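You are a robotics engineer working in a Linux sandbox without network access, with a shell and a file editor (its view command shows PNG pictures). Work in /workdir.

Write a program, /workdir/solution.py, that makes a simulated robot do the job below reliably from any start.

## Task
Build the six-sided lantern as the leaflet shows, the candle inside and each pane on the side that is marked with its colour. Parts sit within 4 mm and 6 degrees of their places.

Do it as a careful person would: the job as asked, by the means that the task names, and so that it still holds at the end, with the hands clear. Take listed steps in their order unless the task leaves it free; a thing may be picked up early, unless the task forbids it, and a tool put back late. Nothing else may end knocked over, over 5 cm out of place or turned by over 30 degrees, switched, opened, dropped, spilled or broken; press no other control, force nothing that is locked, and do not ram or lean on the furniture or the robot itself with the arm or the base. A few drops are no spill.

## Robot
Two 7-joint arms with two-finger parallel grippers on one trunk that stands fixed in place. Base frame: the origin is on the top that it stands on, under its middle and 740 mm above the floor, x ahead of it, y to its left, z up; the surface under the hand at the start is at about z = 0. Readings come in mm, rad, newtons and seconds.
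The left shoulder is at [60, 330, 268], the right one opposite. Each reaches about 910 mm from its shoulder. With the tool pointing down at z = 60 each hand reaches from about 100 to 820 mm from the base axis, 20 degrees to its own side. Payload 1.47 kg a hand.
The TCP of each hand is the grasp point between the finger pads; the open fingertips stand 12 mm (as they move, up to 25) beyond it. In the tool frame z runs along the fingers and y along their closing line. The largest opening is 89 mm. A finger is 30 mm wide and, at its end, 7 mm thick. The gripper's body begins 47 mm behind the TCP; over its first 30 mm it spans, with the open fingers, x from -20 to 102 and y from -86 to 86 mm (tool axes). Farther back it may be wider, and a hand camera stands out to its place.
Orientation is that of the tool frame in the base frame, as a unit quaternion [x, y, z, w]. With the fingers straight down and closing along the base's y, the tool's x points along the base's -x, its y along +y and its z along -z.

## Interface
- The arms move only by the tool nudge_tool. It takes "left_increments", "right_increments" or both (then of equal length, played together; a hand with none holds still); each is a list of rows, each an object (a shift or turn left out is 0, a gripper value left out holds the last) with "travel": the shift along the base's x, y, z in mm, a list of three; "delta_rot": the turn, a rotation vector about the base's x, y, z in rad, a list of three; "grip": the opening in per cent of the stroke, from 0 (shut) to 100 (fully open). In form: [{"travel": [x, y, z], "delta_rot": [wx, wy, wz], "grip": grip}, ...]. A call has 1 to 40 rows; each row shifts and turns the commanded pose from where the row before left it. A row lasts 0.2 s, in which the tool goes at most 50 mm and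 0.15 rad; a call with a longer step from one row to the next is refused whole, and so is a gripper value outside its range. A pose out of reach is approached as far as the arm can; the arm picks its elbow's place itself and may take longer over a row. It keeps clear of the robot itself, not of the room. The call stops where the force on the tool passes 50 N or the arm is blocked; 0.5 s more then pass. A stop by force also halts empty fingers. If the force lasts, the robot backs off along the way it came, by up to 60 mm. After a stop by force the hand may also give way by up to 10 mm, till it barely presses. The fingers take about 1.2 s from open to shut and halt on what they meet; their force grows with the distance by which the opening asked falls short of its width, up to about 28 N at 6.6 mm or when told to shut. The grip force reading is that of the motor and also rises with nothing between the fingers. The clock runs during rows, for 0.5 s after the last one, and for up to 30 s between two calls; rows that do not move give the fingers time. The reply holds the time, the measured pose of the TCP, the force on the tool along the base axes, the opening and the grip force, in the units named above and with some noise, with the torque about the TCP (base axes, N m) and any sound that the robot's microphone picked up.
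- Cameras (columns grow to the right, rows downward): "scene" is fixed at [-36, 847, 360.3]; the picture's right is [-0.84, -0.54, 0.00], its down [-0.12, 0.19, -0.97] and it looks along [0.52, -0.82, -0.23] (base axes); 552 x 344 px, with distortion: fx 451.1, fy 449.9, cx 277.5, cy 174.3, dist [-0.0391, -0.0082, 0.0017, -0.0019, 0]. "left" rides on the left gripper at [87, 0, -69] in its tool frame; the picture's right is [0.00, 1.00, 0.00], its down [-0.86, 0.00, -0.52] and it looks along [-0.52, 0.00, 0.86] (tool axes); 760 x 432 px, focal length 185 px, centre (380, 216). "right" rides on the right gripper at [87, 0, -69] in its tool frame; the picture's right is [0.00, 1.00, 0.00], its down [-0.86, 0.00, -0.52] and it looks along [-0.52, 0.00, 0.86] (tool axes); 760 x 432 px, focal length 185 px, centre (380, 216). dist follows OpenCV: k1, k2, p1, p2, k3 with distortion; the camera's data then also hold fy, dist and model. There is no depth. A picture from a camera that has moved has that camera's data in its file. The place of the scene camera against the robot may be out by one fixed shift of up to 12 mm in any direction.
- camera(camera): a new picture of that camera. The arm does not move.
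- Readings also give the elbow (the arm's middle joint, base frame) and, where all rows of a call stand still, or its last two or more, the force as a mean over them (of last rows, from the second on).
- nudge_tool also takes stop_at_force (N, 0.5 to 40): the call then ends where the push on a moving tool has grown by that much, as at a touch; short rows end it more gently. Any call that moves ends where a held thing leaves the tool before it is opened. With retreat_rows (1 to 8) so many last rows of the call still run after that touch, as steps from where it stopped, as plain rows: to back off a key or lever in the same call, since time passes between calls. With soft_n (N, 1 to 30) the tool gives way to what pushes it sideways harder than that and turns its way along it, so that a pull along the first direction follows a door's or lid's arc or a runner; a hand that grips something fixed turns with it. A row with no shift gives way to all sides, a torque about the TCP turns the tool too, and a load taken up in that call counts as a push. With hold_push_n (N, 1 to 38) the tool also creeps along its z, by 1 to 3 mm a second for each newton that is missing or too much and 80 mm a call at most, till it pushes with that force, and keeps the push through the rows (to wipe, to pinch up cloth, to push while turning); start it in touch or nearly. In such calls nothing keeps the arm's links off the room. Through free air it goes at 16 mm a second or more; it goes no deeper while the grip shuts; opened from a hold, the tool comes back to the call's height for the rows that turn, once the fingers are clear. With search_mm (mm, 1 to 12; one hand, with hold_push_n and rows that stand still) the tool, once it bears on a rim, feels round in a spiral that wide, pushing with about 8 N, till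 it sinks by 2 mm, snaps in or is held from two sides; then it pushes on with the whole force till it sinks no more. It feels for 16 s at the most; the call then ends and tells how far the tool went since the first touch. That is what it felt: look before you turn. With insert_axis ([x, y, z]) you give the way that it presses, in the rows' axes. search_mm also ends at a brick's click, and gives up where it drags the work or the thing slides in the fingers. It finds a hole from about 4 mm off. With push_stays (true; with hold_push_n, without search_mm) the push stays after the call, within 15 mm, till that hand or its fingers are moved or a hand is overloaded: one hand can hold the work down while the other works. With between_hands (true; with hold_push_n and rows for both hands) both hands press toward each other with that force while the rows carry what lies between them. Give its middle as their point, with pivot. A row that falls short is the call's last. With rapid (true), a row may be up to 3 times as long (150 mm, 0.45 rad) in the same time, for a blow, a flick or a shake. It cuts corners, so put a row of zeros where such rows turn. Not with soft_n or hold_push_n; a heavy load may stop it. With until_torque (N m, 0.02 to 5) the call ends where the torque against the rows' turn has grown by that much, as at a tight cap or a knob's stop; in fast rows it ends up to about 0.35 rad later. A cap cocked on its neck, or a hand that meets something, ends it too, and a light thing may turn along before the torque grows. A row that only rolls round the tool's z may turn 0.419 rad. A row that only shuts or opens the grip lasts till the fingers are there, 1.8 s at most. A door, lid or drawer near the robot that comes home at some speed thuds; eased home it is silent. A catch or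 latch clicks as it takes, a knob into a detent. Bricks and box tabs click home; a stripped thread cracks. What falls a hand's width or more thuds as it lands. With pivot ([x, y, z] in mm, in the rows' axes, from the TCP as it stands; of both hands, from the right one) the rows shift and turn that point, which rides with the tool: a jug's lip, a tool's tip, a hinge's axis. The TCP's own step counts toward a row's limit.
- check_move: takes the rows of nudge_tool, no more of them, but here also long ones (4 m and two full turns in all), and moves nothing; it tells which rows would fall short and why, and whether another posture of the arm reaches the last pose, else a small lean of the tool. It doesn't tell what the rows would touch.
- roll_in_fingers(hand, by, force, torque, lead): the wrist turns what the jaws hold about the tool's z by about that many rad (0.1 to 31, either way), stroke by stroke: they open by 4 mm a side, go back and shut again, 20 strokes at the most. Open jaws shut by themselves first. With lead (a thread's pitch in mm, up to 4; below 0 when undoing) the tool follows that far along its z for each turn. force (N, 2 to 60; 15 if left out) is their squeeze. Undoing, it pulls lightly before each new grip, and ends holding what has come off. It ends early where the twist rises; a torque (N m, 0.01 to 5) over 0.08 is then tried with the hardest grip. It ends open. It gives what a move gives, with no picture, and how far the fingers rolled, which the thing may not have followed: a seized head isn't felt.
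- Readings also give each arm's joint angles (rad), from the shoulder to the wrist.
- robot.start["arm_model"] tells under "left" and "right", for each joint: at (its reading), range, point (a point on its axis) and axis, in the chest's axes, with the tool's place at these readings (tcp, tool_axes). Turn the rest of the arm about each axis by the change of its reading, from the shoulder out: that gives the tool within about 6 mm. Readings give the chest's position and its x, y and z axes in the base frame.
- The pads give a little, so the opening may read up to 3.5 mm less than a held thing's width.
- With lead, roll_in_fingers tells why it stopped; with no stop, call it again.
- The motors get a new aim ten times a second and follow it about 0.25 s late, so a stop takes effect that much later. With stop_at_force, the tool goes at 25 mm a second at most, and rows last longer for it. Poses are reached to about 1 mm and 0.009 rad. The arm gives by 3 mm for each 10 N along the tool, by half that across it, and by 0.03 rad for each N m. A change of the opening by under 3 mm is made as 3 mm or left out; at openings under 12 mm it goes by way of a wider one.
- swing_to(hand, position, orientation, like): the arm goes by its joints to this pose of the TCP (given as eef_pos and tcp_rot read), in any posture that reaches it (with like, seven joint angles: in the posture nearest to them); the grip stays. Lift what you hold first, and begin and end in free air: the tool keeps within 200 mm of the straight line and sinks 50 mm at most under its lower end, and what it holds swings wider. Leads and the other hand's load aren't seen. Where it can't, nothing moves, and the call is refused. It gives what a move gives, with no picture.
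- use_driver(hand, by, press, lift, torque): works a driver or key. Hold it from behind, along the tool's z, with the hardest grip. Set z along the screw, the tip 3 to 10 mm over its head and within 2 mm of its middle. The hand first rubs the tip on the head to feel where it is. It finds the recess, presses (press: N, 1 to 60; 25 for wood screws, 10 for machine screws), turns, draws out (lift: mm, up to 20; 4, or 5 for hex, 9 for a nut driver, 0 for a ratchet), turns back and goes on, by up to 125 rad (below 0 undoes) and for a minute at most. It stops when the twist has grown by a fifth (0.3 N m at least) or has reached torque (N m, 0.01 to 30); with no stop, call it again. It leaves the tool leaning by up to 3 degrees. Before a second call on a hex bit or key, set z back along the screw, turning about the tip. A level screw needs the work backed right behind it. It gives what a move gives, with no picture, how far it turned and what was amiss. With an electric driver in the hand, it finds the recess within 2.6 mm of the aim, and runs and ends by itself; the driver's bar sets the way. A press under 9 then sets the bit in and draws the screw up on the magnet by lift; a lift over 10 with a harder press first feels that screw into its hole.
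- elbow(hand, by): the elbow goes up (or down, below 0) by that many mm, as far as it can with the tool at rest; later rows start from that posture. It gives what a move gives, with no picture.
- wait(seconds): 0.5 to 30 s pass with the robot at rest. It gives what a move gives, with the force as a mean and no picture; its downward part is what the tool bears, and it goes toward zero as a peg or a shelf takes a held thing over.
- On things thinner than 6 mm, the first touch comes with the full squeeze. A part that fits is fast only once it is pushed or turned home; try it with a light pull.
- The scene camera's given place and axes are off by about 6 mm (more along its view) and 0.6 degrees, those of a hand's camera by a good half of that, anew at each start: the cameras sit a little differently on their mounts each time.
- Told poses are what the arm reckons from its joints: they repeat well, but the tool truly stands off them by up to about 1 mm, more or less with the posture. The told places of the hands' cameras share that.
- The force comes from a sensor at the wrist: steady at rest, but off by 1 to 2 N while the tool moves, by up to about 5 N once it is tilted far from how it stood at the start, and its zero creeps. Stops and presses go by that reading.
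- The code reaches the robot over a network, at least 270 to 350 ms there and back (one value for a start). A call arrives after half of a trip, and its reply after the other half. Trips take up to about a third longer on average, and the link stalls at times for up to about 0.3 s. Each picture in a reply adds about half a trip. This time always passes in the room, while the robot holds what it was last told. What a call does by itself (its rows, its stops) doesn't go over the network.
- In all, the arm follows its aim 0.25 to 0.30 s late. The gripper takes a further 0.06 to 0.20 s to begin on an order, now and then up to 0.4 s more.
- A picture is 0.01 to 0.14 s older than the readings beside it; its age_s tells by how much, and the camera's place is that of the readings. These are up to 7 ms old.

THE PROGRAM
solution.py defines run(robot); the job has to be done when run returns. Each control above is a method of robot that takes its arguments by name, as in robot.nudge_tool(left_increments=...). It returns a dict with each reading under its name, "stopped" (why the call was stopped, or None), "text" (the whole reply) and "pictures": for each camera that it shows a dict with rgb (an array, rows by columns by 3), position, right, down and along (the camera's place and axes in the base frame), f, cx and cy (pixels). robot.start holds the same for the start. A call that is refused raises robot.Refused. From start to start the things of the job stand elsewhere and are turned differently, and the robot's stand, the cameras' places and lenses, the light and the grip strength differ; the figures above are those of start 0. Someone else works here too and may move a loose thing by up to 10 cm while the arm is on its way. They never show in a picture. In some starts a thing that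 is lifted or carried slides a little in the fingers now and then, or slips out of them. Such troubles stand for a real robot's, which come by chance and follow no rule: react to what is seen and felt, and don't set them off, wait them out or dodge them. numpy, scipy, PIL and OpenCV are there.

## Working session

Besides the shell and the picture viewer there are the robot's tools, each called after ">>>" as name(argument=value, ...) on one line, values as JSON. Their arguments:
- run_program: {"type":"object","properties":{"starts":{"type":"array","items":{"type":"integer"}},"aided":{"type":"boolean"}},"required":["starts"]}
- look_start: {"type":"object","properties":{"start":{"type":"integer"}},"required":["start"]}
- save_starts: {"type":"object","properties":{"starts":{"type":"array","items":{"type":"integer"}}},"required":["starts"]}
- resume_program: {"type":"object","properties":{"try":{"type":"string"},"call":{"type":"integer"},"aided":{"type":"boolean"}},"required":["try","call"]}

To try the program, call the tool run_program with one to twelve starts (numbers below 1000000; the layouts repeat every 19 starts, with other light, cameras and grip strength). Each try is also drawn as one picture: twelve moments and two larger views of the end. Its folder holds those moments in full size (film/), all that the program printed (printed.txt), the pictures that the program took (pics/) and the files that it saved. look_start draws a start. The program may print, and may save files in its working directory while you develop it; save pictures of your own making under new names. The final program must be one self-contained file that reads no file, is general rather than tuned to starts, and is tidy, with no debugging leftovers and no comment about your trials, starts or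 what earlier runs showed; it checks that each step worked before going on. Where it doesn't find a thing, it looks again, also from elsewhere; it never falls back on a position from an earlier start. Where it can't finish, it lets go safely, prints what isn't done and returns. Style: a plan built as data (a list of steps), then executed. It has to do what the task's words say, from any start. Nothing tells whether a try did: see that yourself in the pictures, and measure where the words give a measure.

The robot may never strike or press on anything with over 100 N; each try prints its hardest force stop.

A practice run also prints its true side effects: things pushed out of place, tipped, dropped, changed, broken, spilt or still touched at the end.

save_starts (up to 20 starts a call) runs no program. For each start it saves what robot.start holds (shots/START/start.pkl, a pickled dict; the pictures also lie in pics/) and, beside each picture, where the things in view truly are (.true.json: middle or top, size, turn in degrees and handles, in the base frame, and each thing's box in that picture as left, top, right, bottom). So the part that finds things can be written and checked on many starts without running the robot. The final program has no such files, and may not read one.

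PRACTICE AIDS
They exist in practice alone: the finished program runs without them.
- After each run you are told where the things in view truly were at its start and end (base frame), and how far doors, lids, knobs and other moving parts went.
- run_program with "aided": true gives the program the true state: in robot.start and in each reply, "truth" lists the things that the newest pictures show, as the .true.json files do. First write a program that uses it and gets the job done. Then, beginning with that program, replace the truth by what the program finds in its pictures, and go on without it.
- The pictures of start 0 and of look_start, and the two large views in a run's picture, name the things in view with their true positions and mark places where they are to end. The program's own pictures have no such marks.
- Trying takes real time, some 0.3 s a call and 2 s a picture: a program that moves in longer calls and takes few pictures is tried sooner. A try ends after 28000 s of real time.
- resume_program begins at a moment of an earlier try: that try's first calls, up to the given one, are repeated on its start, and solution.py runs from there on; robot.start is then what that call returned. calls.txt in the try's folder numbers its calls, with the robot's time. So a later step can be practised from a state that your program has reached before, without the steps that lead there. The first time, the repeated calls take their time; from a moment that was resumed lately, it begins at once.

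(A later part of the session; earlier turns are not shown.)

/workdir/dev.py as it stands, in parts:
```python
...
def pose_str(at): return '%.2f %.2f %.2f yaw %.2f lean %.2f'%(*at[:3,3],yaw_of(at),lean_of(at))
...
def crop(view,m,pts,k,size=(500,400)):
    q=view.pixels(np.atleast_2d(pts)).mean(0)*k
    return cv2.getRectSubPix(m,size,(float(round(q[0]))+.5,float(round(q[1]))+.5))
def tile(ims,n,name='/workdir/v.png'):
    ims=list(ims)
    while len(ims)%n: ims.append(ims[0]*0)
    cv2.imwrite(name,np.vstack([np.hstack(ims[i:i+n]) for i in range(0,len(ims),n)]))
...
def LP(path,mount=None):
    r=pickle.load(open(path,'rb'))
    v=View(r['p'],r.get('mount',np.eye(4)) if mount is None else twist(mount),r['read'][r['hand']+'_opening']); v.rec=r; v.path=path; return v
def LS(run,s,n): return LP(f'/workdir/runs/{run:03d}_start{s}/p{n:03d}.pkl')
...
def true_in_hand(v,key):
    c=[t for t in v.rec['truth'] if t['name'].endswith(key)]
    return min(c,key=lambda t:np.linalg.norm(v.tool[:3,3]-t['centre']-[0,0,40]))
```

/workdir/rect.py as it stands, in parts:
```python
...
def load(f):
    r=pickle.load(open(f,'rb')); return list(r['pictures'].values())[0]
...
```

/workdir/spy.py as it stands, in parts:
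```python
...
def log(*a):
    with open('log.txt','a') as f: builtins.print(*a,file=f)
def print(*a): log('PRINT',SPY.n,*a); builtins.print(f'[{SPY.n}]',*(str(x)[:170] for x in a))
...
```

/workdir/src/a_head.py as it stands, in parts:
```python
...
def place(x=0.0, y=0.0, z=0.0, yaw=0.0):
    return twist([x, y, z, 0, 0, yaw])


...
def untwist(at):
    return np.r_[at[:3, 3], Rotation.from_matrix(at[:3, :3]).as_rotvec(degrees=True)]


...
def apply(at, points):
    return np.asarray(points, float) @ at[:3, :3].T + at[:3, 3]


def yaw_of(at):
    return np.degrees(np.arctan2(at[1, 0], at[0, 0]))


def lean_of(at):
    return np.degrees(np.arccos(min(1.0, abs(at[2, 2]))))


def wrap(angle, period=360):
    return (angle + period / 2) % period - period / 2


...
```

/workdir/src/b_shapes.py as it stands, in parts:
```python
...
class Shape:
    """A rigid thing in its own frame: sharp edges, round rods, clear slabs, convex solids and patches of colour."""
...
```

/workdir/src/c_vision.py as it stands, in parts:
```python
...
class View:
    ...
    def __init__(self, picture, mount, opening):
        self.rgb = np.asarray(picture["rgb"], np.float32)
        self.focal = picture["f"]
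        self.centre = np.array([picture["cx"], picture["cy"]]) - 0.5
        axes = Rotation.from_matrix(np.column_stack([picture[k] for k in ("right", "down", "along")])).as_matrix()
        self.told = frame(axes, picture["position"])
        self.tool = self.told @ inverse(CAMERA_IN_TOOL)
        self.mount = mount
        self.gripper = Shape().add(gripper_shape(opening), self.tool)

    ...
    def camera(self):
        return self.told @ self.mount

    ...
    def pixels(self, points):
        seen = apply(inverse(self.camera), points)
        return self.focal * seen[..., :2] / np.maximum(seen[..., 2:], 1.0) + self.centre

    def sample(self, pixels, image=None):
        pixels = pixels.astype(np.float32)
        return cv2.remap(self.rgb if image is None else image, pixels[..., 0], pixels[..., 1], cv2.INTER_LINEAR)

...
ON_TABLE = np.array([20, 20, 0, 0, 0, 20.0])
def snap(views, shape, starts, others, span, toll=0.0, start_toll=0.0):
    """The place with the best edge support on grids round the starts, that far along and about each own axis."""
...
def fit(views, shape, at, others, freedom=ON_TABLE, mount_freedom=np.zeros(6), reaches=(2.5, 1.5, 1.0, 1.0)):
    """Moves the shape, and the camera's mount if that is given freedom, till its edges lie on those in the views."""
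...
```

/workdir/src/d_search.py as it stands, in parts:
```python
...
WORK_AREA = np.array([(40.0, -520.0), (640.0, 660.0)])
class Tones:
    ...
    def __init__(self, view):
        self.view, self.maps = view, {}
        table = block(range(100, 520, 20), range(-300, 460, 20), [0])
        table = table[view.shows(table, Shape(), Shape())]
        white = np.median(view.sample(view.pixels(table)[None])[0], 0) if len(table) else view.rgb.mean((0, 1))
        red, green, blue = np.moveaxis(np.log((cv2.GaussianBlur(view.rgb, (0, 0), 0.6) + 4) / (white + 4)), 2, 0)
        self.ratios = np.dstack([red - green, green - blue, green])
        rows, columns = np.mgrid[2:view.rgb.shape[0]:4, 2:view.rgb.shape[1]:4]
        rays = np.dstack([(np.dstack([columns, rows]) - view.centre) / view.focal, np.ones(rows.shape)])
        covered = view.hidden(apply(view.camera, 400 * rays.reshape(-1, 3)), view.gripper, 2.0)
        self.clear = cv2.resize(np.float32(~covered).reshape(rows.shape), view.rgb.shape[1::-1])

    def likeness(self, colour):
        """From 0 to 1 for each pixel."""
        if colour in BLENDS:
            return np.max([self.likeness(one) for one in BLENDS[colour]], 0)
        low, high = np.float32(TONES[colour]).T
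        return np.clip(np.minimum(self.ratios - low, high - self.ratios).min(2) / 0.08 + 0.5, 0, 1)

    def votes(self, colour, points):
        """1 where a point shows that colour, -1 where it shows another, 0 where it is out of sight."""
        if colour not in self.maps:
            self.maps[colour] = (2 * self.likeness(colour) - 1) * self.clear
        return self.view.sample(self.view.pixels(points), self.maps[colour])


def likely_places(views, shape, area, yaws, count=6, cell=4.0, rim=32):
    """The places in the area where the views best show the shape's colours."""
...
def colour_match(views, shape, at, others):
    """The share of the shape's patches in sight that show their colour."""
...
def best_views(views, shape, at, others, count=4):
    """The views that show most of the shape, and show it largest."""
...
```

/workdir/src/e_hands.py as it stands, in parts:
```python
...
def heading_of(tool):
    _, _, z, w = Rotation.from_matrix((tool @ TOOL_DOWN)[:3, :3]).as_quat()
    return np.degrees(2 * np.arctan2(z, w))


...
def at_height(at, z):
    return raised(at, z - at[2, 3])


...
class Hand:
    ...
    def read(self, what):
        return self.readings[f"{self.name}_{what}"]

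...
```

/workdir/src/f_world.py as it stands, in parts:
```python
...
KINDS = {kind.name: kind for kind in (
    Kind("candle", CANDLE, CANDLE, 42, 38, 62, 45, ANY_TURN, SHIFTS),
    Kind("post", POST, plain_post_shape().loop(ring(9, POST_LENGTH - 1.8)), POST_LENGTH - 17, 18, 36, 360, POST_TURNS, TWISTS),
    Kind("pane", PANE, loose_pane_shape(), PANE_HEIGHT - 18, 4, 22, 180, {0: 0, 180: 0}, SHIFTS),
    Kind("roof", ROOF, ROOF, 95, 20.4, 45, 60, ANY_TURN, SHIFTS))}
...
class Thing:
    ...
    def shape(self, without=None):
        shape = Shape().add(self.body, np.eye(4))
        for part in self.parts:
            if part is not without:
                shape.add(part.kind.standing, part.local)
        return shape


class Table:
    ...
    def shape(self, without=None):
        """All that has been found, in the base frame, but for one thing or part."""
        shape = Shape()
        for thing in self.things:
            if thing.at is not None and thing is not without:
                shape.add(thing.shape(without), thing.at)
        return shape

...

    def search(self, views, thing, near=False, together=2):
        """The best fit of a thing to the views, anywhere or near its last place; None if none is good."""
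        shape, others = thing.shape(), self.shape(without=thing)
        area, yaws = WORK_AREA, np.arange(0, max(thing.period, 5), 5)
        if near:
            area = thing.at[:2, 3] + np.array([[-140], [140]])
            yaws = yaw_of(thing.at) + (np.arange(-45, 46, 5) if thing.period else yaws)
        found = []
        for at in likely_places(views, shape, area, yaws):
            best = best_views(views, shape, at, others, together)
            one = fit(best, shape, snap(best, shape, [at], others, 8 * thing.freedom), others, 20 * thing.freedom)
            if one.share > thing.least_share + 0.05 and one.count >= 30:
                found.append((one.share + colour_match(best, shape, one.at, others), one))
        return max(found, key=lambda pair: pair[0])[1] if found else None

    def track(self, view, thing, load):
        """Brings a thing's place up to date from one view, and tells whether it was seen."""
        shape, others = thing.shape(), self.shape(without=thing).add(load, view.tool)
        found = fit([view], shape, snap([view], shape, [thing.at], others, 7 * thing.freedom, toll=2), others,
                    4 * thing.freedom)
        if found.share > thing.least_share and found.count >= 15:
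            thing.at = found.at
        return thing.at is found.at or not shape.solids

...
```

View /workdir/start0/pics/000_scene.png

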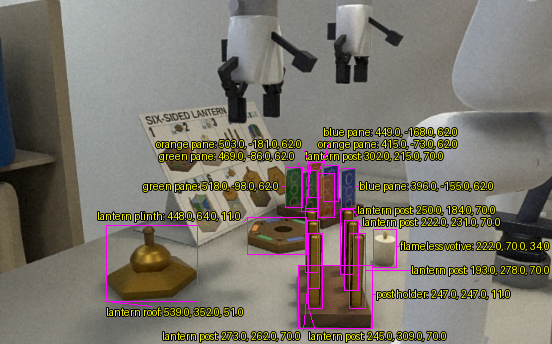

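```bash
cd /workdir && cat > t20.py <<'EOF'
exec(open('dev.py').read())
ims=[]
for run,s,n in [(22,25,127),(22,25,178),(22,25,182),(22,28,160),(22,28,164),(22,28,170),(22,28,177)]:
    try: v=LS(run,s,n)
    except Exception as e: print(s,n,'none'); continue
    st=v.rec['state']; t=true_in_hand(v,'post')
    print(s,n,v.rec['tag'],'tool',v.tool[:3,3],heading_of(v.tool),'true',t['centre'],t['yaw'],t['tilt'],'as taken centre',apply(v.tool@st['as_taken'],[0,0,62]), 'open',v.rec['read'][v.rec['hand']+'_opening'])
    m=cv2.resize(v.rgb[...,::-1].astype(np.uint8),None,fx=3,fy=3,interpolation=cv2.INTER_CUBIC)
    ims.append(crop(v,m,apply(v.tool,[0,0,40]),3,(400,600)))
tile(ims,4)
EOF
python3 t20.py; sed -n '/\[15[0-9] /,/\[20[0-9] /p' runs/022_start28/log.txt | cut -c1-170
```

```text
25 127 watch<offer<put tool [384.74 -17.24 279.57] 83.70716822767008 true [384.0, -17.0, 234.0] 114.0 0 as taken centre [384.72 -16.79 234.06] open 17.6
25 178 watch<offer<put tool [444.12 -23.65 279.4 ] 23.39565792672456 true [448.0, -22.0, 222.0] 55.0 12 as taken centre [444.3  -23.47 234.49] open 17.6
25 182 watch<offer<put tool [444.06 -22.59 169.09] 21.173646996814984 true [448.0, -21.0, 111.0] 53.0 12 as taken centre [444.41 -22.29 124.18] open 17.6
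28 160 watch<offer<put tool [363.9  117.8  279.94] 106.03442989689968 true [364.0, 121.0, 224.0] 136.0 10 as taken centre [364.07 117.49 234.89] open 17.6
28 164 watch<offer<put tool [363.64 116.67 166.27] 108.01278062079835 true [364.0, 119.0, 110.0] 138.0 10 as taken centre [363.71 116.07 121.23] open 17.6
28 170 none
28 177 watch<offer<put tool [363.72 116.47 164.83] 105.84002062901098 true [364.0, 119.0, 109.0] 136.0 10 as taken centre [363.73 115.88 119.79] open 17.6
```

View /workdir/v.png

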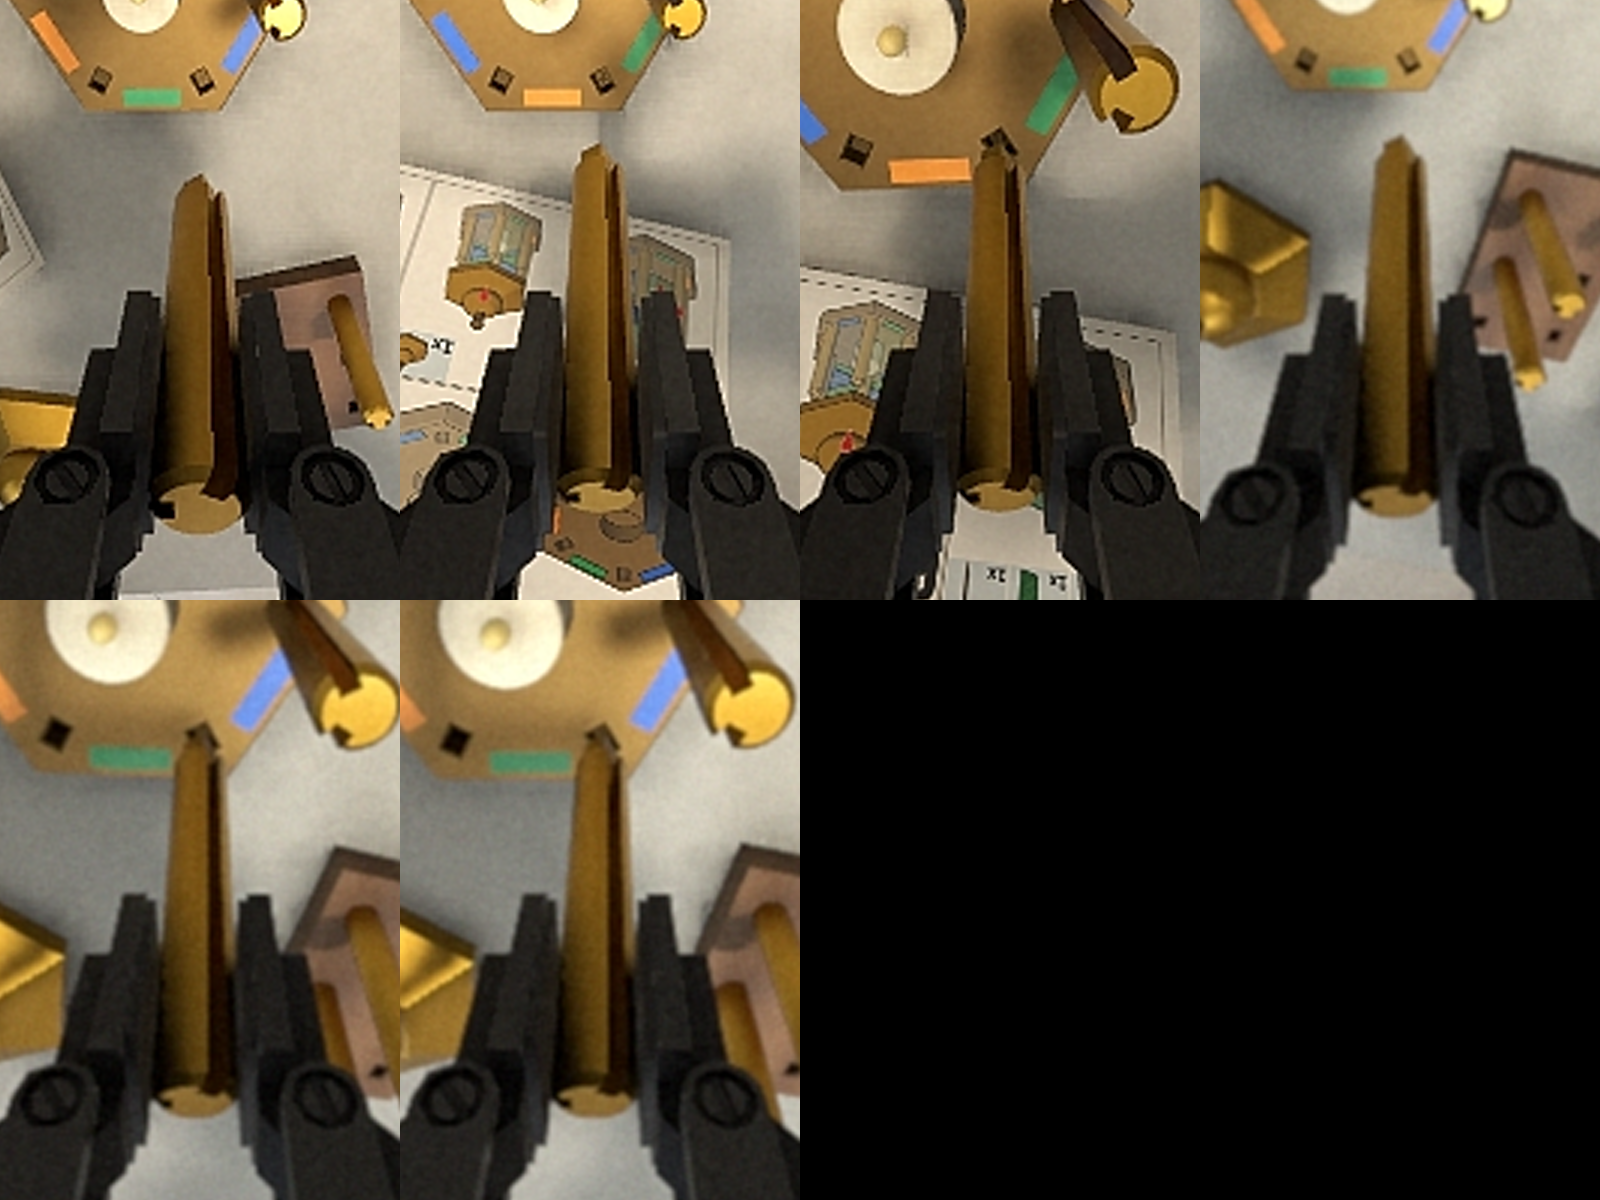

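```bash
cd /workdir && cat > t21.py <<'EOF'
exec(open('dev.py').read())
KEY=dict(post='post',pane='pane',candle='votive',roof='roof'); MID=dict(post=62,pane=54,candle=34,roof=51)
tot=0
for d in sorted(glob.glob('runs/0[12][0-9]_start*')):
    last=None
    for f in sorted(glob.glob(d+'/p*.pkl')):
        r=pickle.load(open(f,'rb')); st=r.get('state')
        if not st or st.get('part') is None or not r['truth']: continue
        v=LP(f); k=st['parts'][st['part']][0]
        try: t=true_in_hand(v,KEY[k])
        except Exception: continue
        at=v.tool@st['as_taken']
        dc=v.tool[:3,:3].T@(np.array(t['centre'])-apply(at,[0,0,MID[k]])); dt=t['tilt']-lean_of(at); dy=wrap(t['yaw']-yaw_of(at),KINDS[k].period)
        tot+=1
        if (abs(dc).max()>2.5 or abs(dt)>2.5) and last!=st['part']:
            last=st['part']
            print(d[5:],f[-7:-4],k,'d tool',dc.round(1),'tilt',t['tilt'],'was %.0f'%lean_of(at),'dyaw %.0f'%dy)
print(tot)
EOF
python3 t21.py; ls runs
```

```text
018_start19 153 post d tool [-1.   0.3 -0.9] tilt 5 was 0 dyaw -179
018_start20 274 post d tool [ 1.3 -0.6 -0.4] tilt 3 was 0 dyaw 179
022_start21 429 pane d tool [-0.8  0.8  5.6] tilt 0 was 0 dyaw -0
022_start22 064 candle d tool [ 2.6 -0.1 -0.9] tilt 0 was 0 dyaw 20
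022_start22 243 post d tool [  4.4  -0.6 -30.1] tilt 38 was 1 dyaw 9
022_start25 178 post d tool [-4.  -0.1 12.5] tilt 12 was 0 dyaw 2
022_start25 378 pane d tool [-1.3 -0.7  5.9] tilt 0 was 0 dyaw 0
022_start25 449 pane d tool [-0.6  0.9  5.2] tilt 0 was 0 dyaw -0
022_start28 160 post d tool [-3.4 -0.9 10.9] tilt 10 was 0 dyaw -0
022_start28 383 pane d tool [-1.  -1.3 25. ] tilt 1 was 0 dyaw -0
022_start28 413 pane d tool [2.7 0.3 0.1] tilt 1 was 0 dyaw -0
022_start32 127 post d tool [ 6.9  0.  15.5] tilt 1 was 0 dyaw 1
022_start32 263 pane d tool [ 1.1 -0.7  6.2] tilt 0 was 0 dyaw 0
542
002_start8
003_start8
004_start8
005_start0
006_start0
007_start0
008_start8
009_start8
010_start8
011_start8
012_start8
013_start8
014_start1
014_start2
014_start3
014_start4
014_start5
014_start6
015_start10
015_start11
015_start12
015_start13
015_start14
015_start15
015_start16
015_start17
015_start3
015_start6
015_start7
015_start9
016_start9
017_start14
018_start19
018_start20
019_start19
020_start19
020_start20
021_start20
022_start21
022_start22
022_start23
022_start24
022_start25
022_start26
022_start27
022_start28
022_start29
022_start30
022_start31
022_start32
```

```bash
cd /workdir && cat > t22.py <<'EOF'
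exec(open('dev.py').read())
KEY=dict(post='post',pane='pane',candle='votive',roof='roof'); MID=dict(post=62,pane=54,candle=34,roof=51)
WID=dict(post=17.6,pane=4,candle=38,roof=20.4)
tot={}
for d in sorted(glob.glob('runs/01[4567]_start*')):
    last=None
    for f in sorted(glob.glob(d+'/p*.pkl')):
        r=pickle.load(open(f,'rb'))
        o=r['read'][r['hand']+'_opening']
        k=[k for k in WID if abs(WID[k]-o)<1.0]
        if not k or not r['truth'] or r['read'][r['hand']+'_gripper_force']<10: last=None; continue
        k=k[0]; v=LP(f)
        try: t=true_in_hand(v,KEY[k])
        except Exception: continue
        c=np.array(t['centre'])-v.tool[:3,3]; h=heading_of(v.tool); c=place(yaw=-h)[:3,:3]@c
        c[2]+=KINDS[k].grip-MID[k]
        tot[k]=tot.get(k,0)+1
        if (abs(c).max()>3 or t['tilt']>2.5) and (last is None or abs(c-last).max()>2):
            last=c
            print(d[5:],f[-7:-4],k,'d (ahead,left,up)',c.round(1),'tilt',t['tilt'],'tool lean %.0f'%lean_of(v.tool),'z %.0f'%v.tool[2,3],'yaw',wrap(t['yaw']-h,180).round())
print(tot)
EOF
python3 t22.py
```

```text
014_start1 173 post d (ahead,left,up) [-0.   0.5 -5.1] tilt 2 tool lean 10 z 279 yaw -57.0
014_start1 247 pane d (ahead,left,up) [ 1.3  0.1 -4.9] tilt 0 tool lean 0 z 103 yaw -0.0
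014_start1 273 pane d (ahead,left,up) [ 0.3  0.9 -4.9] tilt 0 tool lean 0 z 103 yaw -1.0
014_start1 296 pane d (ahead,left,up) [-0.8  0.7 -4.7] tilt 0 tool lean 0 z 103 yaw -0.0
014_start1 327 pane d (ahead,left,up) [ 0.2  0.4 -4.7] tilt 0 tool lean 0 z 103 yaw -0.0
014_start1 351 pane d (ahead,left,up) [ 0.   0.4 -5. ] tilt 0 tool lean 0 z 103 yaw -0.0
014_start1 382 pane d (ahead,left,up) [ 0.9 -0.3 -5.4] tilt 0 tool lean 0 z 103 yaw -0.0
014_start1 385 pane d (ahead,left,up) [ -0.7  -0.4 -12.2] tilt 1 tool lean 0 z 280 yaw -0.0
014_start1 413 roof d (ahead,left,up) [ 0.9 -0.3 -4.7] tilt 0 tool lean 0 z 265 yaw -14.0
014_start2 228 pane d (ahead,left,up) [-1.1  1.3 -4.8] tilt 0 tool lean 0 z 103 yaw -1.0
014_start2 231 pane d (ahead,left,up) [-0.6  0.7 -8.1] tilt 1 tool lean 0 z 280 yaw 0.0
014_start2 257 pane d (ahead,left,up) [ 6.4  0.7 -5.5] tilt 0 tool lean 0 z 103 yaw -0.0
014_start2 266 pane d (ahead,left,up) [ 3.8 -0.1 -4.6] tilt 4 tool lean 0 z 226 yaw 0.0
014_start2 292 pane d (ahead,left,up) [ 3.6  0.3 -4.7] tilt 4 tool lean 0 z 231 yaw -1.0
014_start4 221 pane d (ahead,left,up) [ 1.4 -0.1 -5.3] tilt 0 tool lean 10 z 103 yaw 0.0
014_start4 224 pane d (ahead,left,up) [  1.7   0.9 -24.7] tilt 1 tool lean 10 z 280 yaw -0.0
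014_start4 249 pane d (ahead,left,up) [ 0.7 -0.3 -4. ] tilt 0 tool lean 0 z 102 yaw 0.0
014_start4 252 pane d (ahead,left,up) [-0.8  2.  -4.5] tilt 1 tool lean 0 z 280 yaw -0.0
014_start4 278 pane d (ahead,left,up) [ 2.6 -0.  -6. ] tilt 0 tool lean 0 z 104 yaw -0.0
014_start4 305 pane d (ahead,left,up) [-1.2  0.4 -5.4] tilt 0 tool lean 0 z 103 yaw -0.0
014_start4 329 pane d (ahead,left,up) [ 0.8  0.  -5. ] tilt 0 tool lean 0 z 103 yaw 0.0
014_start4 332 pane d (ahead,left,up) [-0.3  1.  -9.9] tilt 0 tool lean 0 z 280 yaw -0.0
014_start4 354 pane d (ahead,left,up) [ 2.8 -0.1 -5.1] tilt 0 tool lean 0 z 103 yaw -0.0
014_start5 256 pane d (ahead,left,up) [ 0.7  0.5 -4.6] tilt 0 tool lean 0 z 103 yaw -0.0
014_start5 279 pane d (ahead,left,up) [ 0.9 -0.5 -5.1] tilt 0 tool lean 0 z 103 yaw 0.0
014_start5 308 pane d (ahead,left,up) [ 0.8 -0.3 -4.9] tilt 0 tool lean 0 z 103 yaw 0.0
014_start5 339 pane d (ahead,left,up) [ 2.   0.6 -5.2] tilt 0 tool lean 0 z 103 yaw -0.0
014_start5 364 pane d (ahead,left,up) [ 0.4  0.2 -4.7] tilt 0 tool lean 0 z 103 yaw 0.0
014_start5 391 pane d (ahead,left,up) [ 2.4 -0.1 -4.3] tilt 0 tool lean 0 z 102 yaw 0.0
015_start3 127 post d (ahead,left,up) [  0.4   0.3 -24.4] tilt 0 tool lean 0 z 279 yaw -53.0
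015_start7 248 pane d (ahead,left,up) [ 0.   0.8 -6.6] tilt 0 tool lean 0 z 280 yaw 0.0
015_start9 231 pane d (ahead,left,up) [ -0.8  -1.4 -10.2] tilt 0 tool lean 0 z 280 yaw 0.0
015_start9 261 pane d (ahead,left,up) [ 0.6 -2.  -4.3] tilt 1 tool lean 0 z 280 yaw 0.0
{'candle': 73, 'post': 287, 'pane': 187, 'roof': 27}
```

```bash
cd /workdir && python3 - <<'EOF'
import re
p='src/c_vision.py'; s=open(p).read()
s=s.replace('self.rgb = np.asarray(picture["rgb"], np.float32)','self.rgb = np.asarray(picture["rgb"], np.uint8)')
s=s.replace('''        pixels = pixels.astype(np.float32)
        return cv2.remap(self.rgb if image is None else image, pixels[..., 0], pixels[..., 1], cv2.INTER_LINEAR)''','''        columns, rows = np.moveaxis(np.float32(pixels), -1, 0)
        return np.float32(cv2.remap(self.rgb if image is None else image, columns, rows, cv2.INTER_LINEAR))''')
s=s.rstrip('\n')+'\n\n'
open(p,'w').write(s)
p='src/d_search.py'; s=open(p).read()
s=s.replace('''        red, green, blue = np.moveaxis(np.log((cv2.GaussianBlur(view.rgb, (0, 0), 0.6) + 4) / (white + 4)), 2, 0)
        self.ratios = np.dstack([red - green, green - blue, green])''','''        smooth = cv2.GaussianBlur(np.float32(view.rgb), (0, 0), 0.6)
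        red, green, blue = np.moveaxis(np.log((smooth + 4) / (white + 4)), 2, 0)
        self.ratios = np.float16(np.dstack([red - green, green - blue, green]))''')
s=s.replace('''cv2.resize(np.float32(~covered).reshape(rows.shape), view.rgb.shape[1::-1])''','''cv2.resize(np.uint8(~covered).reshape(rows.shape), view.rgb.shape[1::-1])''')
s=s.replace('''            self.maps[colour] = (2 * self.likeness(colour) - 1) * self.clear
        return self.view.sample(self.view.pixels(points), self.maps[colour])''','''            self.maps[colour] = np.int16(100 * (2 * self.likeness(colour) - 1) * self.clear)
        return self.view.sample(self.view.pixels(points), self.maps[colour]) / 100''')
open(p,'w').write(s)
EOF
grep -h "calib\|search" runs/022_start2[6-9]/log.txt | cut -c1-150; grep -h calib runs/02[02]_start*/log.txt | cut -c1-100; head -30 runs/022_start27/log.txt | cut -c1-150; python3 -c "
import pickle;s=pickle.load(open('shots/0/start.pkl','rb'));import numpy as np;np.set_printoptions(precision=2,suppress=True)
for h in ('left','right'):
    m=s['arm_model'][h];print(np.array(m['range']).T)
print(np.array(m['point']));print(np.array(m['axis']));print(m['tcp'])"
```

```text
[9 16s] search plinth {'together': 1} 417.4 -70.7 0.0 y37.4 l0.0 0.78
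PRINT 13 LOST plinth 0.40 432 calibrate<survey
[13 23s] search plinth {'near': True} None None
PRINT 15 LOST plinth 0.44 432 calibrate<survey
[15 28s] search plinth {'near': True} None None
PRINT 17 LOST plinth 0.38 432 calibrate<survey
[17 33s] search plinth {'near': True} None None
[17 33s] calib right [ 1.9   1.95 -8.61 -0.27  0.   -0.07] s0.91
PRINT 27 LOST plinth 0.53 432 calibrate<survey
[27 54s] search plinth {'near': True} None None
[27 54s] calib left [ 3.29  3.22 -3.87  0.04 -0.25 -0.31] s0.91
[27 54s] search roof {} 507.5 260.0 0.0 y20.0 l0.0 0.99
[27 54s] search post holder {} 314.4 188.1 0.0 y72.9 l0.0 0.91
[27 54s] search pane holder {} 388.1 -302.7 0.0 y118.5 l0.0 0.91
[27 54s] search candle {} 247.8 36.8 0.0 y0.0 l0.0 0.63
[8 15s] search plinth {'together': 1} 350.7 127.6 0.0 y36.2 l0.0 0.94
PRINT 12 LOST plinth 0.51 432 calibrate<survey
[12 23s] search plinth {'near': True} None None
PRINT 14 LOST plinth 0.53 432 calibrate<survey
[14 28s] search plinth {'near': True} None None
PRINT 16 LOST plinth 0.36 432 calibrate<survey
[16 32s] search plinth {'near': True} None None
PRINT 21 LOST plinth 0.49 432 calibrate<survey
[21 43s] search plinth {'near': True} None None
PRINT 23 LOST plinth 0.49 432 calibrate<survey
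[23 48s] search plinth {'near': True} None None
PRINT 25 LOST plinth 0.35 432 calibrate<survey
[25 52s] search plinth {'near': True} None None
PRINT 30 LOST plinth 0.50 432 calibrate<survey
[30 62s] search plinth {'near': True} None None
PRINT 32 LOST plinth 0.52 432 calibrate<survey
[32 67s] search plinth {'near': True} None None
PRINT 34 LOST plinth 0.36 432 calibrate<survey
[34 72s] search plinth {'near': True} None None
[8 15s] search plinth {'together': 1} 405.9 74.7 0.0 y15.8 l0.0 0.87
[16 32s] calib right [ 0.23  1.19 -4.2   0.31  0.05  0.02] s0.93
[26 53s] calib left [ 2.55 -1.17 -0.62 -0.09 -0.11 -0.15] s0.91
[26 53s] search roof {} 456.6 309.9 0.0 y38.7 l0.0 0.96
[26 53s] search post holder {} 228.6 235.1 0.0 y92.2 l0.0 0.77
[26 53s] search pane holder {} 374.3 -208.8 0.0 y102.2 l0.0 0.96
[26 53s] search candle {} 306.5 -60.8 0.0 y0.0 l0.0 0.58
[9 16s] search plinth {'together': 1} 375.1 30.1 0.0 y17.6 l0.0 0.85
[17 33s] calib right [-1.32  2.46  3.74 -0.01 -0.15 -0.22] s0.86
PRINT 23 LOST plinth 0.58 432 calibrate<survey
[23 44s] search plinth {'near': True} None None
PRINT 27 LOST plinth 0.49 432 calibrate<survey
[27 54s] search plinth {'near': True} None None
[27 54s] calib left [-5.72  3.14 -4.93  0.23 -0.08  0.01] s0.96
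[27 54s] search roof {} 416.0 374.0 0.0 y63.6 l0.0 0.99
[27 54s] search post holder {} 208.8 269.5 0.0 y75.8 l0.0 0.96
[27 54s] search pane holder {} 299.2 -194.7 0.0 y95.3 l0.0 0.91
[27 54s] search candle {} 213.8 -40.8 0.0 y0.0 l0.0 0.81
[16 32s] calib right [ 2.78 -1.29  1.67  0.16 -0.11  0.19] s0.94
[26 53s] calib left [ 1.1  -0.52 -0.21 -0.17  0.28  0.24] s0.96
[17 33s] calib right [-2.17  2.61 -1.66  0.04 -0.13 -0.38] s0.95
[27 55s] calib left [ 1.9   0.34 -1.96 -0.2   0.08 -0.08] s0.95
PRINT 14 LOST plinth 0.30 432 calibrate<survey
[16 31s] calib right [-6.22  1.98 -3.02  0.28 -0.1  -0.05] s0.86
[26 52s] calib left [ 0.81  2.8   4.55  0.26  0.05 -0.03] s0.91
[17 32s] calib right [-1.16 -1.7  -4.16  0.   -0.29 -0.49] s0.92
[27 53s] calib left [-1.7   2.42 -1.    0.23  0.04  0.18] s0.93
[16 32s] calib right [ 2.58  3.3  -0.62  0.03 -0.04 -0.03] s0.95
[26 53s] calib left [ 1.16 -2.58 -2.12 -0.04  0.39 -0.47] s0.94
[16 32s] calib right [-0.54 -3.81 -3.06  0.08  0.1  -0.01] s0.93
[26 52s] calib left [-1.65 -1.7   0.89 -0.14 -0.17  0.05] s0.92
[16 33s] calib right [-0.88  3.32  4.14 -0.06  0.35 -0.08] s0.91
PRINT 26 LOST plinth 0.60 432 calibrate<survey
[26 55s] calib left [ 0.49  5.12 -2.43 -0.04 -0.08 -0.19] s0.96
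PRINT 13 LOST plinth 0.40 432 calibrate<survey
PRINT 15 LOST plinth 0.44 432 calibrate<survey
PRINT 17 LOST plinth 0.38 432 calibrate<survey
[17 33s] calib right [ 1.9   1.95 -8.61 -0.27  0.   -0.07] s0.91
PRINT 27 LOST plinth 0.53 432 calibrate<survey
[27 54s] calib left [ 3.29  3.22 -3.87  0.04 -0.25 -0.31] s0.91
PRINT 12 LOST plinth 0.51 432 calibrate<survey
PRINT 14 LOST plinth 0.53 432 calibrate<survey
PRINT 16 LOST plinth 0.36 432 calibrate<survey
PRINT 21 LOST plinth 0.49 432 calibrate<survey
PRINT 23 LOST plinth 0.49 432 calibrate<survey
PRINT 25 LOST plinth 0.35 432 calibrate<survey
PRINT 30 LOST plinth 0.50 432 calibrate<survey
PRINT 32 LOST plinth 0.52 432 calibrate<survey
PRINT 34 LOST plinth 0.36 432 calibrate<survey
[16 32s] calib right [ 0.23  1.19 -4.2   0.31  0.05  0.02] s0.93
[26 53s] calib left [ 2.55 -1.17 -0.62 -0.09 -0.11 -0.15] s0.91
[17 33s] calib right [-1.32  2.46  3.74 -0.01 -0.15 -0.22] s0.86
PRINT 23 LOST plinth 0.58 432 calibrate<survey
PRINT 27 LOST plinth 0.49 432 calibrate<survey
[27 54s] calib left [-5.72  3.14 -4.93  0.23 -0.08  0.01] s0.96
PRINT 15 LOST plinth 0.56 432 calibrate<survey
[17 34s] calib right [ 0.33 -1.64 -5.95 -0.32  0.07  0.  ] s0.92
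[27 54s] calib left [-0.55  1.27  3.54 -0.09 -0.18 -0.3 ] s0.88
[17 33s] calib right [ 3.54 -2.33  0.32 -0.08  0.11 -0.03] s0.84
[27 53s] calib left [-0.08 -0.76 -5.57 -0.01  0.09  0.12] s0.92
[16 30s] calib right [ 1.41 -2.07 -5.93 -0.   -0.    0.03] s0.93
[26 51s] calib left [ 5.56  1.47 -0.39  0.44 -0.24  0.16] s0.95
[8 15s] search plinth {'together': 1} 350.7 127.6 0.0 y36.2 l0.0 0.94
[10 20s]   track plinth 341.8 130.5 0.0 y36.8 l0.0 s0.83 n432
PRINT 12 LOST plinth 0.51 432 calibrate<survey
[12 23s] search plinth {'near': True} None None
PRINT 14 LOST plinth 0.53 432 calibrate<survey
[14 28s] search plinth {'near': True} None None
PRINT 16 LOST plinth 0.36 432 calibrate<survey
[16 32s] search plinth {'near': True} None None
[19 40s]   track plinth 342.1 130.4 0.0 y36.8 l0.0 s0.84 n432
PRINT 21 LOST plinth 0.49 432 calibrate<survey
[21 43s] search plinth {'near': True} None None
PRINT 23 LOST plinth 0.49 432 calibrate<survey
[23 48s] search plinth {'near': True} None None
PRINT 25 LOST plinth 0.35 432 calibrate<survey
[25 52s] search plinth {'near': True} None None
[28 60s]   track plinth 342.2 130.3 0.0 y36.9 l0.0 s0.82 n432
PRINT 30 LOST plinth 0.50 432 calibrate<survey
[30 62s] search plinth {'near': True} None None
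PRINT 32 LOST plinth 0.52 432 calibrate<survey
[32 67s] search plinth {'near': True} None None
PRINT 34 LOST plinth 0.36 432 calibrate<survey
[34 72s] search plinth {'near': True} None None
PRINT 34 Stopped: the right camera gives no clear view of the plinth.
PRINT 38 stopped follow<travel<stand_clear stopped in row 15 (right hand): the arm was blocked (forearm on someth [454.1, -211.1, 329.4]
PRINT 38 LEANT follow<travel<stand_clear
PRINT 38 the right arm did not get there (stopped in row 15 (right hand): the arm was blocked (forearm on something outside); the commanded pose is no
PRINT 38 Not done: candle, post, post, post, post, post, post, blue pane, green pane, orange pane, blue pane, green pane, orange pane, roof.
[[-3.05 -2.02 -3.05 -0.05 -3.05 -1.66 -3.05]
 [ 3.05  2.06  3.05  3.16  3.05  3.11  3.05]]
[[-3.05 -2.02 -3.05 -0.05 -3.05 -1.66 -3.05]
 [ 3.05  2.06  3.05  3.16  3.05  3.11  3.05]]
[[  60.  -330.     0. ]
 [  60.  -330.     0. ]
 [  -1.1 -398.8  278.2]
 [  39.  -369.   294.4]
 [ 317.  -155.7  317.8]
 [ 317.  -155.7  317.8]
 [ 376.5 -108.7  220.7]]
[[ 0.    0.    1.  ]
 [-0.75  0.66  0.  ]
 [-0.21 -0.23  0.95]
 [-0.61  0.79  0.06]
 [ 0.78  0.61 -0.15]
 [-0.62  0.79 -0.  ]
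 [-0.   -0.   -1.  ]]
[376.4, -108.8, 70.9]
```

```bash
cd /workdir && python3 - <<'EOF'
p='src/f_world.py'; s=open(p).read()
old=s[s.index('    def search(self, views'):s.index('    def track(self')]
new='''    def search(self, views, thing, near=False, calibrated=True):
        """The best fit of a thing to the views, anywhere or near its last place; None if none is good.

        Before the cameras are calibrated it is fitted to one view only, in which it may seem to float or be sunk.
        """
        shape, others = thing.shape(), self.shape(without=thing)
        area, yaws = WORK_AREA, np.arange(0, max(thing.period, 5), 5)
        if near:
            area = thing.at[:2, 3] + np.array([[-140], [140]])
            yaws = yaw_of(thing.at) + (np.arange(-45, 46, 5) if thing.period else yaws)
        found = []
        for at in likely_places(views, shape, area, yaws):
            best = best_views(views, shape, at, others, 2 if calibrated else 1)
            at = snap(best, shape, [at], others, 8 * thing.freedom)
            if calibrated:
                one = fit(best, shape, at, others, 20 * thing.freedom)
            else:
                one = fit(best, shape, at, others, ON_TABLE + [0, 0, 10, 0, 0, 0], reaches=(4, 2.5, 1.5, 1, 1))
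            if one.share > thing.least_share + 0.05 and one.count >= 30:
                found.append((one.share + colour_match(best, shape, one.at, others), one))
        return max(found, key=lambda pair: pair[0])[1] if found else None

'''
s=s.replace(old,new); open(p,'w').write(s)
p='src/c_vision.py'; s=open(p).read()
s=s.rstrip('\n')+'''


def fit_mount(sightings, shape):
    """Finds a camera's mount from its views of a shape on the table, each with the place where it seemed to be."""
    views = [view for view, _ in sightings]
    effects = np.vstack([np.hstack([np.eye(3, 2), -view.camera[:3, :3]]) for view in views])
    x, y, *shift = np.linalg.lstsq(effects, np.hstack([at[:3, 3] for _, at in sightings]), rcond=None)[0]
    for view in views:
        view.mount = view.mount @ place(*shift)
    at = place(x, y, 0, yaw_of(sightings[-1][1]))
    return fit(views, shape, at, Shape(), ON_TABLE, np.array([3, 3, 3, 0.6, 0.6, 0.6]), (4, 2.5, 1.5, 1, 1))

'''
open(p,'w').write(s)
EOF
cat > t23.py <<'EOF'
exec(open('dev.py').read())
import time
for d in sorted(glob.glob('runs/02[02]_start*')):
    V=[LP(f,np.zeros(6)) for f in sorted(glob.glob(d+'/p*.pkl'))[:12]]
    T=Table(); t0=time.time()
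    f=T.search(V[:4],T.plinth,calibrated=False); T.plinth.at=at_height(f.at,0)
    print(d,pose_str(f.at),'%.2f'%f.share)
    for g in (V[4:8],V[8:12]):
        S=[]; sh=[]
        for v in g:
            f=T.search([v],T.plinth,near=True,calibrated=False)
            sh.append(f and round(f.share,2))
            if f: S.append((v,f.at)); T.plinth.at=at_height(f.at,0)
        f=fit_mount(S,T.plinth.body); T.plinth.at=f.at
        print('   ',g[0].rec['hand'],np.array(sh),untwist(g[0].mount),pose_str(f.at),'%.2f'%f.share,'%.1fs'%(time.time()-t0))
EOF
python3 t23.py
```

```text
runs/020_start19 449.25 68.04 -1.73 yaw 54.69 lean 0.00 0.97
    right [0.97 0.91 0.94 0.97] [ 2.89 -1.33  1.68  0.15 -0.16  0.26] 447.34 63.57 0.00 yaw 54.11 lean 0.00 0.94 2.0s
    left [0.96 0.94 0.99 0.95] [ 1.28 -0.52 -0.22 -0.17  0.22  0.33] 448.18 65.34 0.00 yaw 54.56 lean 0.00 0.96 3.3s
runs/020_start20 226.59 98.74 -2.51 yaw 7.18 lean 0.00 0.94
    right [0.96 0.94 0.94 0.96] [-2.39  2.65 -1.67  0.05 -0.05 -0.47] 225.95 97.66 0.00 yaw 7.35 lean 0.00 0.95 2.1s
    left [0.97 0.96 0.97 0.92] [ 2.06  0.36 -1.97 -0.19  0.02 -0.02] 226.15 97.74 0.00 yaw 7.22 lean 0.00 0.95 3.4s
runs/022_start21 280.13 157.23 2.14 yaw 22.77 lean 0.00 0.92
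    right [0.84 0.9  0.88 0.83] [-6.64  1.96 -3.    0.27  0.05 -0.22] 276.07 156.88 0.00 yaw 22.75 lean 0.00 0.86 2.1s
    left [0.9  0.91 0.97 0.88] [0.87 2.85 4.57 0.27 0.02 0.01] 276.59 156.87 0.00 yaw 22.69 lean 0.00 0.91 3.4s
runs/022_start22 424.49 -7.12 -3.66 yaw 59.68 lean 0.00 0.90
    right [0.89 0.93 0.9  0.96] [-1.34 -1.77 -4.19 -0.02 -0.21 -0.6 ] 428.35 -3.26 0.00 yaw 60.14 lean 0.00 0.92 1.8s
    left [0.95 0.92 0.97 0.88] [-1.75  2.45 -1.    0.23  0.06  0.14] 428.17 -2.10 0.00 yaw 59.49 lean 0.00 0.94 3.0s
runs/022_start23 350.80 20.82 -1.91 yaw -6.18 lean 0.00 0.92
    right [0.94 0.93 0.95 0.95] [ 2.67  3.34 -0.62  0.04 -0.08  0.01] 348.60 18.18 0.00 yaw -6.25 lean 0.00 0.95 2.0s
    left [0.91 0.95 0.97 0.89] [ 1.3  -2.65 -2.13 -0.05  0.33 -0.4 ] 349.65 17.45 0.00 yaw -5.56 lean 0.00 0.94 3.2s
runs/022_start24 320.11 143.38 0.21 yaw -10.82 lean 0.00 0.92
    right [0.94 0.91 0.92 0.95] [-0.55 -3.89 -3.09  0.06  0.11 -0.03] 320.56 146.81 0.00 yaw -10.54 lean 0.00 0.93 1.9s
    left [0.93 0.92 0.98 0.88] [-1.75 -1.71  0.9  -0.14 -0.13 -0.01] 320.58 145.76 0.00 yaw -10.89 lean 0.00 0.92 3.1s
runs/022_start25 413.08 -69.30 1.60 yaw 53.50 lean 0.00 0.88
    right [0.93 0.92 0.87 0.92] [-0.89  3.37  4.16 -0.05  0.36 -0.1 ] 408.40 -70.21 0.00 yaw 53.76 lean 0.00 0.91 1.9s
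    left [0.98 0.97 0.99 0.93] [ 0.5   5.2  -2.43 -0.03 -0.08 -0.19] 408.55 -71.36 0.00 yaw 53.54 lean 0.00 0.97 3.1s
runs/022_start26 413.79 -71.34 -9.90 yaw 37.29 lean 0.00 0.87
    right [0.94 0.89 0.91 0.88] [ 2.    1.99 -8.65 -0.27 -0.03 -0.03] 415.26 -73.33 0.00 yaw 37.25 lean 0.00 0.91 1.9s
    left [0.94 0.91 0.95 0.86] [ 3.43  3.27 -3.89  0.05 -0.3  -0.26] 415.26 -71.87 0.00 yaw 37.11 lean 0.00 0.91 3.1s
runs/022_start27 349.03 127.13 -3.58 yaw 36.21 lean 0.00 0.94
    right [0.97 0.91 0.92 0.97] [ 2.04  3.34  9.09 -0.   -0.24 -0.17] 349.01 128.16 0.00 yaw 36.86 lean 0.00 0.94 1.9s
    right [0.95 0.91 0.92 0.97] [ 2.08  2.7   8.92 -0.11 -0.27 -0.14] 349.17 128.24 0.00 yaw 36.84 lean 0.00 0.94 3.0s
runs/022_start28 406.06 74.81 0.35 yaw 15.81 lean 0.00 0.88
    right [0.94 0.94 0.89 0.95] [ 0.25  1.18 -4.22  0.3   0.04  0.03] 408.77 73.87 0.00 yaw 16.09 lean 0.00 0.93 1.8s
    left [0.92 0.91 0.95 0.87] [ 2.67 -1.19 -0.62 -0.1  -0.16 -0.09] 407.18 74.33 0.00 yaw 15.83 lean 0.00 0.91 3.1s
runs/022_start29 375.29 30.01 0.42 yaw 17.64 lean 0.00 0.85
    right [0.83 0.88 0.85 0.89] [-1.48  2.54  3.76  0.01 -0.08 -0.28] 369.88 31.45 0.00 yaw 17.84 lean 0.00 0.86 1.8s
    left [0.97 0.95 0.99 0.91] [-6.    3.15 -4.94  0.23  0.03 -0.11] 368.19 30.66 0.00 yaw 18.36 lean 0.00 0.96 3.1s
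runs/022_start30 202.40 -36.86 -6.17 yaw 13.27 lean 0.00 0.93
    right [0.95 0.93 0.9  0.93] [ 0.37 -1.66 -5.97 -0.33  0.06  0.02] 206.50 -37.80 0.00 yaw 13.17 lean 0.00 0.92 1.8s
    left [0.86 0.86 0.92 0.86] [-0.64  1.3   3.55 -0.08 -0.15 -0.34] 205.85 -37.07 0.00 yaw 13.11 lean 0.00 0.88 3.1s
runs/022_start31 345.54 25.26 0.01 yaw 19.32 lean 0.00 0.85
    right [0.86 0.87 0.81 0.85] [ 3.75 -2.43  0.3  -0.11  0.03  0.06] 347.41 20.54 0.00 yaw 19.25 lean 0.00 0.84 1.8s
    left [0.92 0.95 0.96 0.84] [-0.06 -0.79 -5.6  -0.02  0.08  0.13] 346.36 21.24 0.00 yaw 19.05 lean 0.00 0.91 3.2s
runs/022_start32 359.56 57.88 -4.29 yaw 51.54 lean 0.00 0.93
    right [0.93 0.9  0.92 0.95] [ 1.43 -2.11 -5.96 -0.02 -0.01  0.04] 364.84 56.31 0.00 yaw 51.53 lean 0.00 0.92 1.9s
    left [0.95 0.95 0.98 0.91] [ 5.81  1.44 -0.4   0.43 -0.34  0.28] 366.18 56.73 0.00 yaw 51.60 lean 0.00 0.95 3.1s
```

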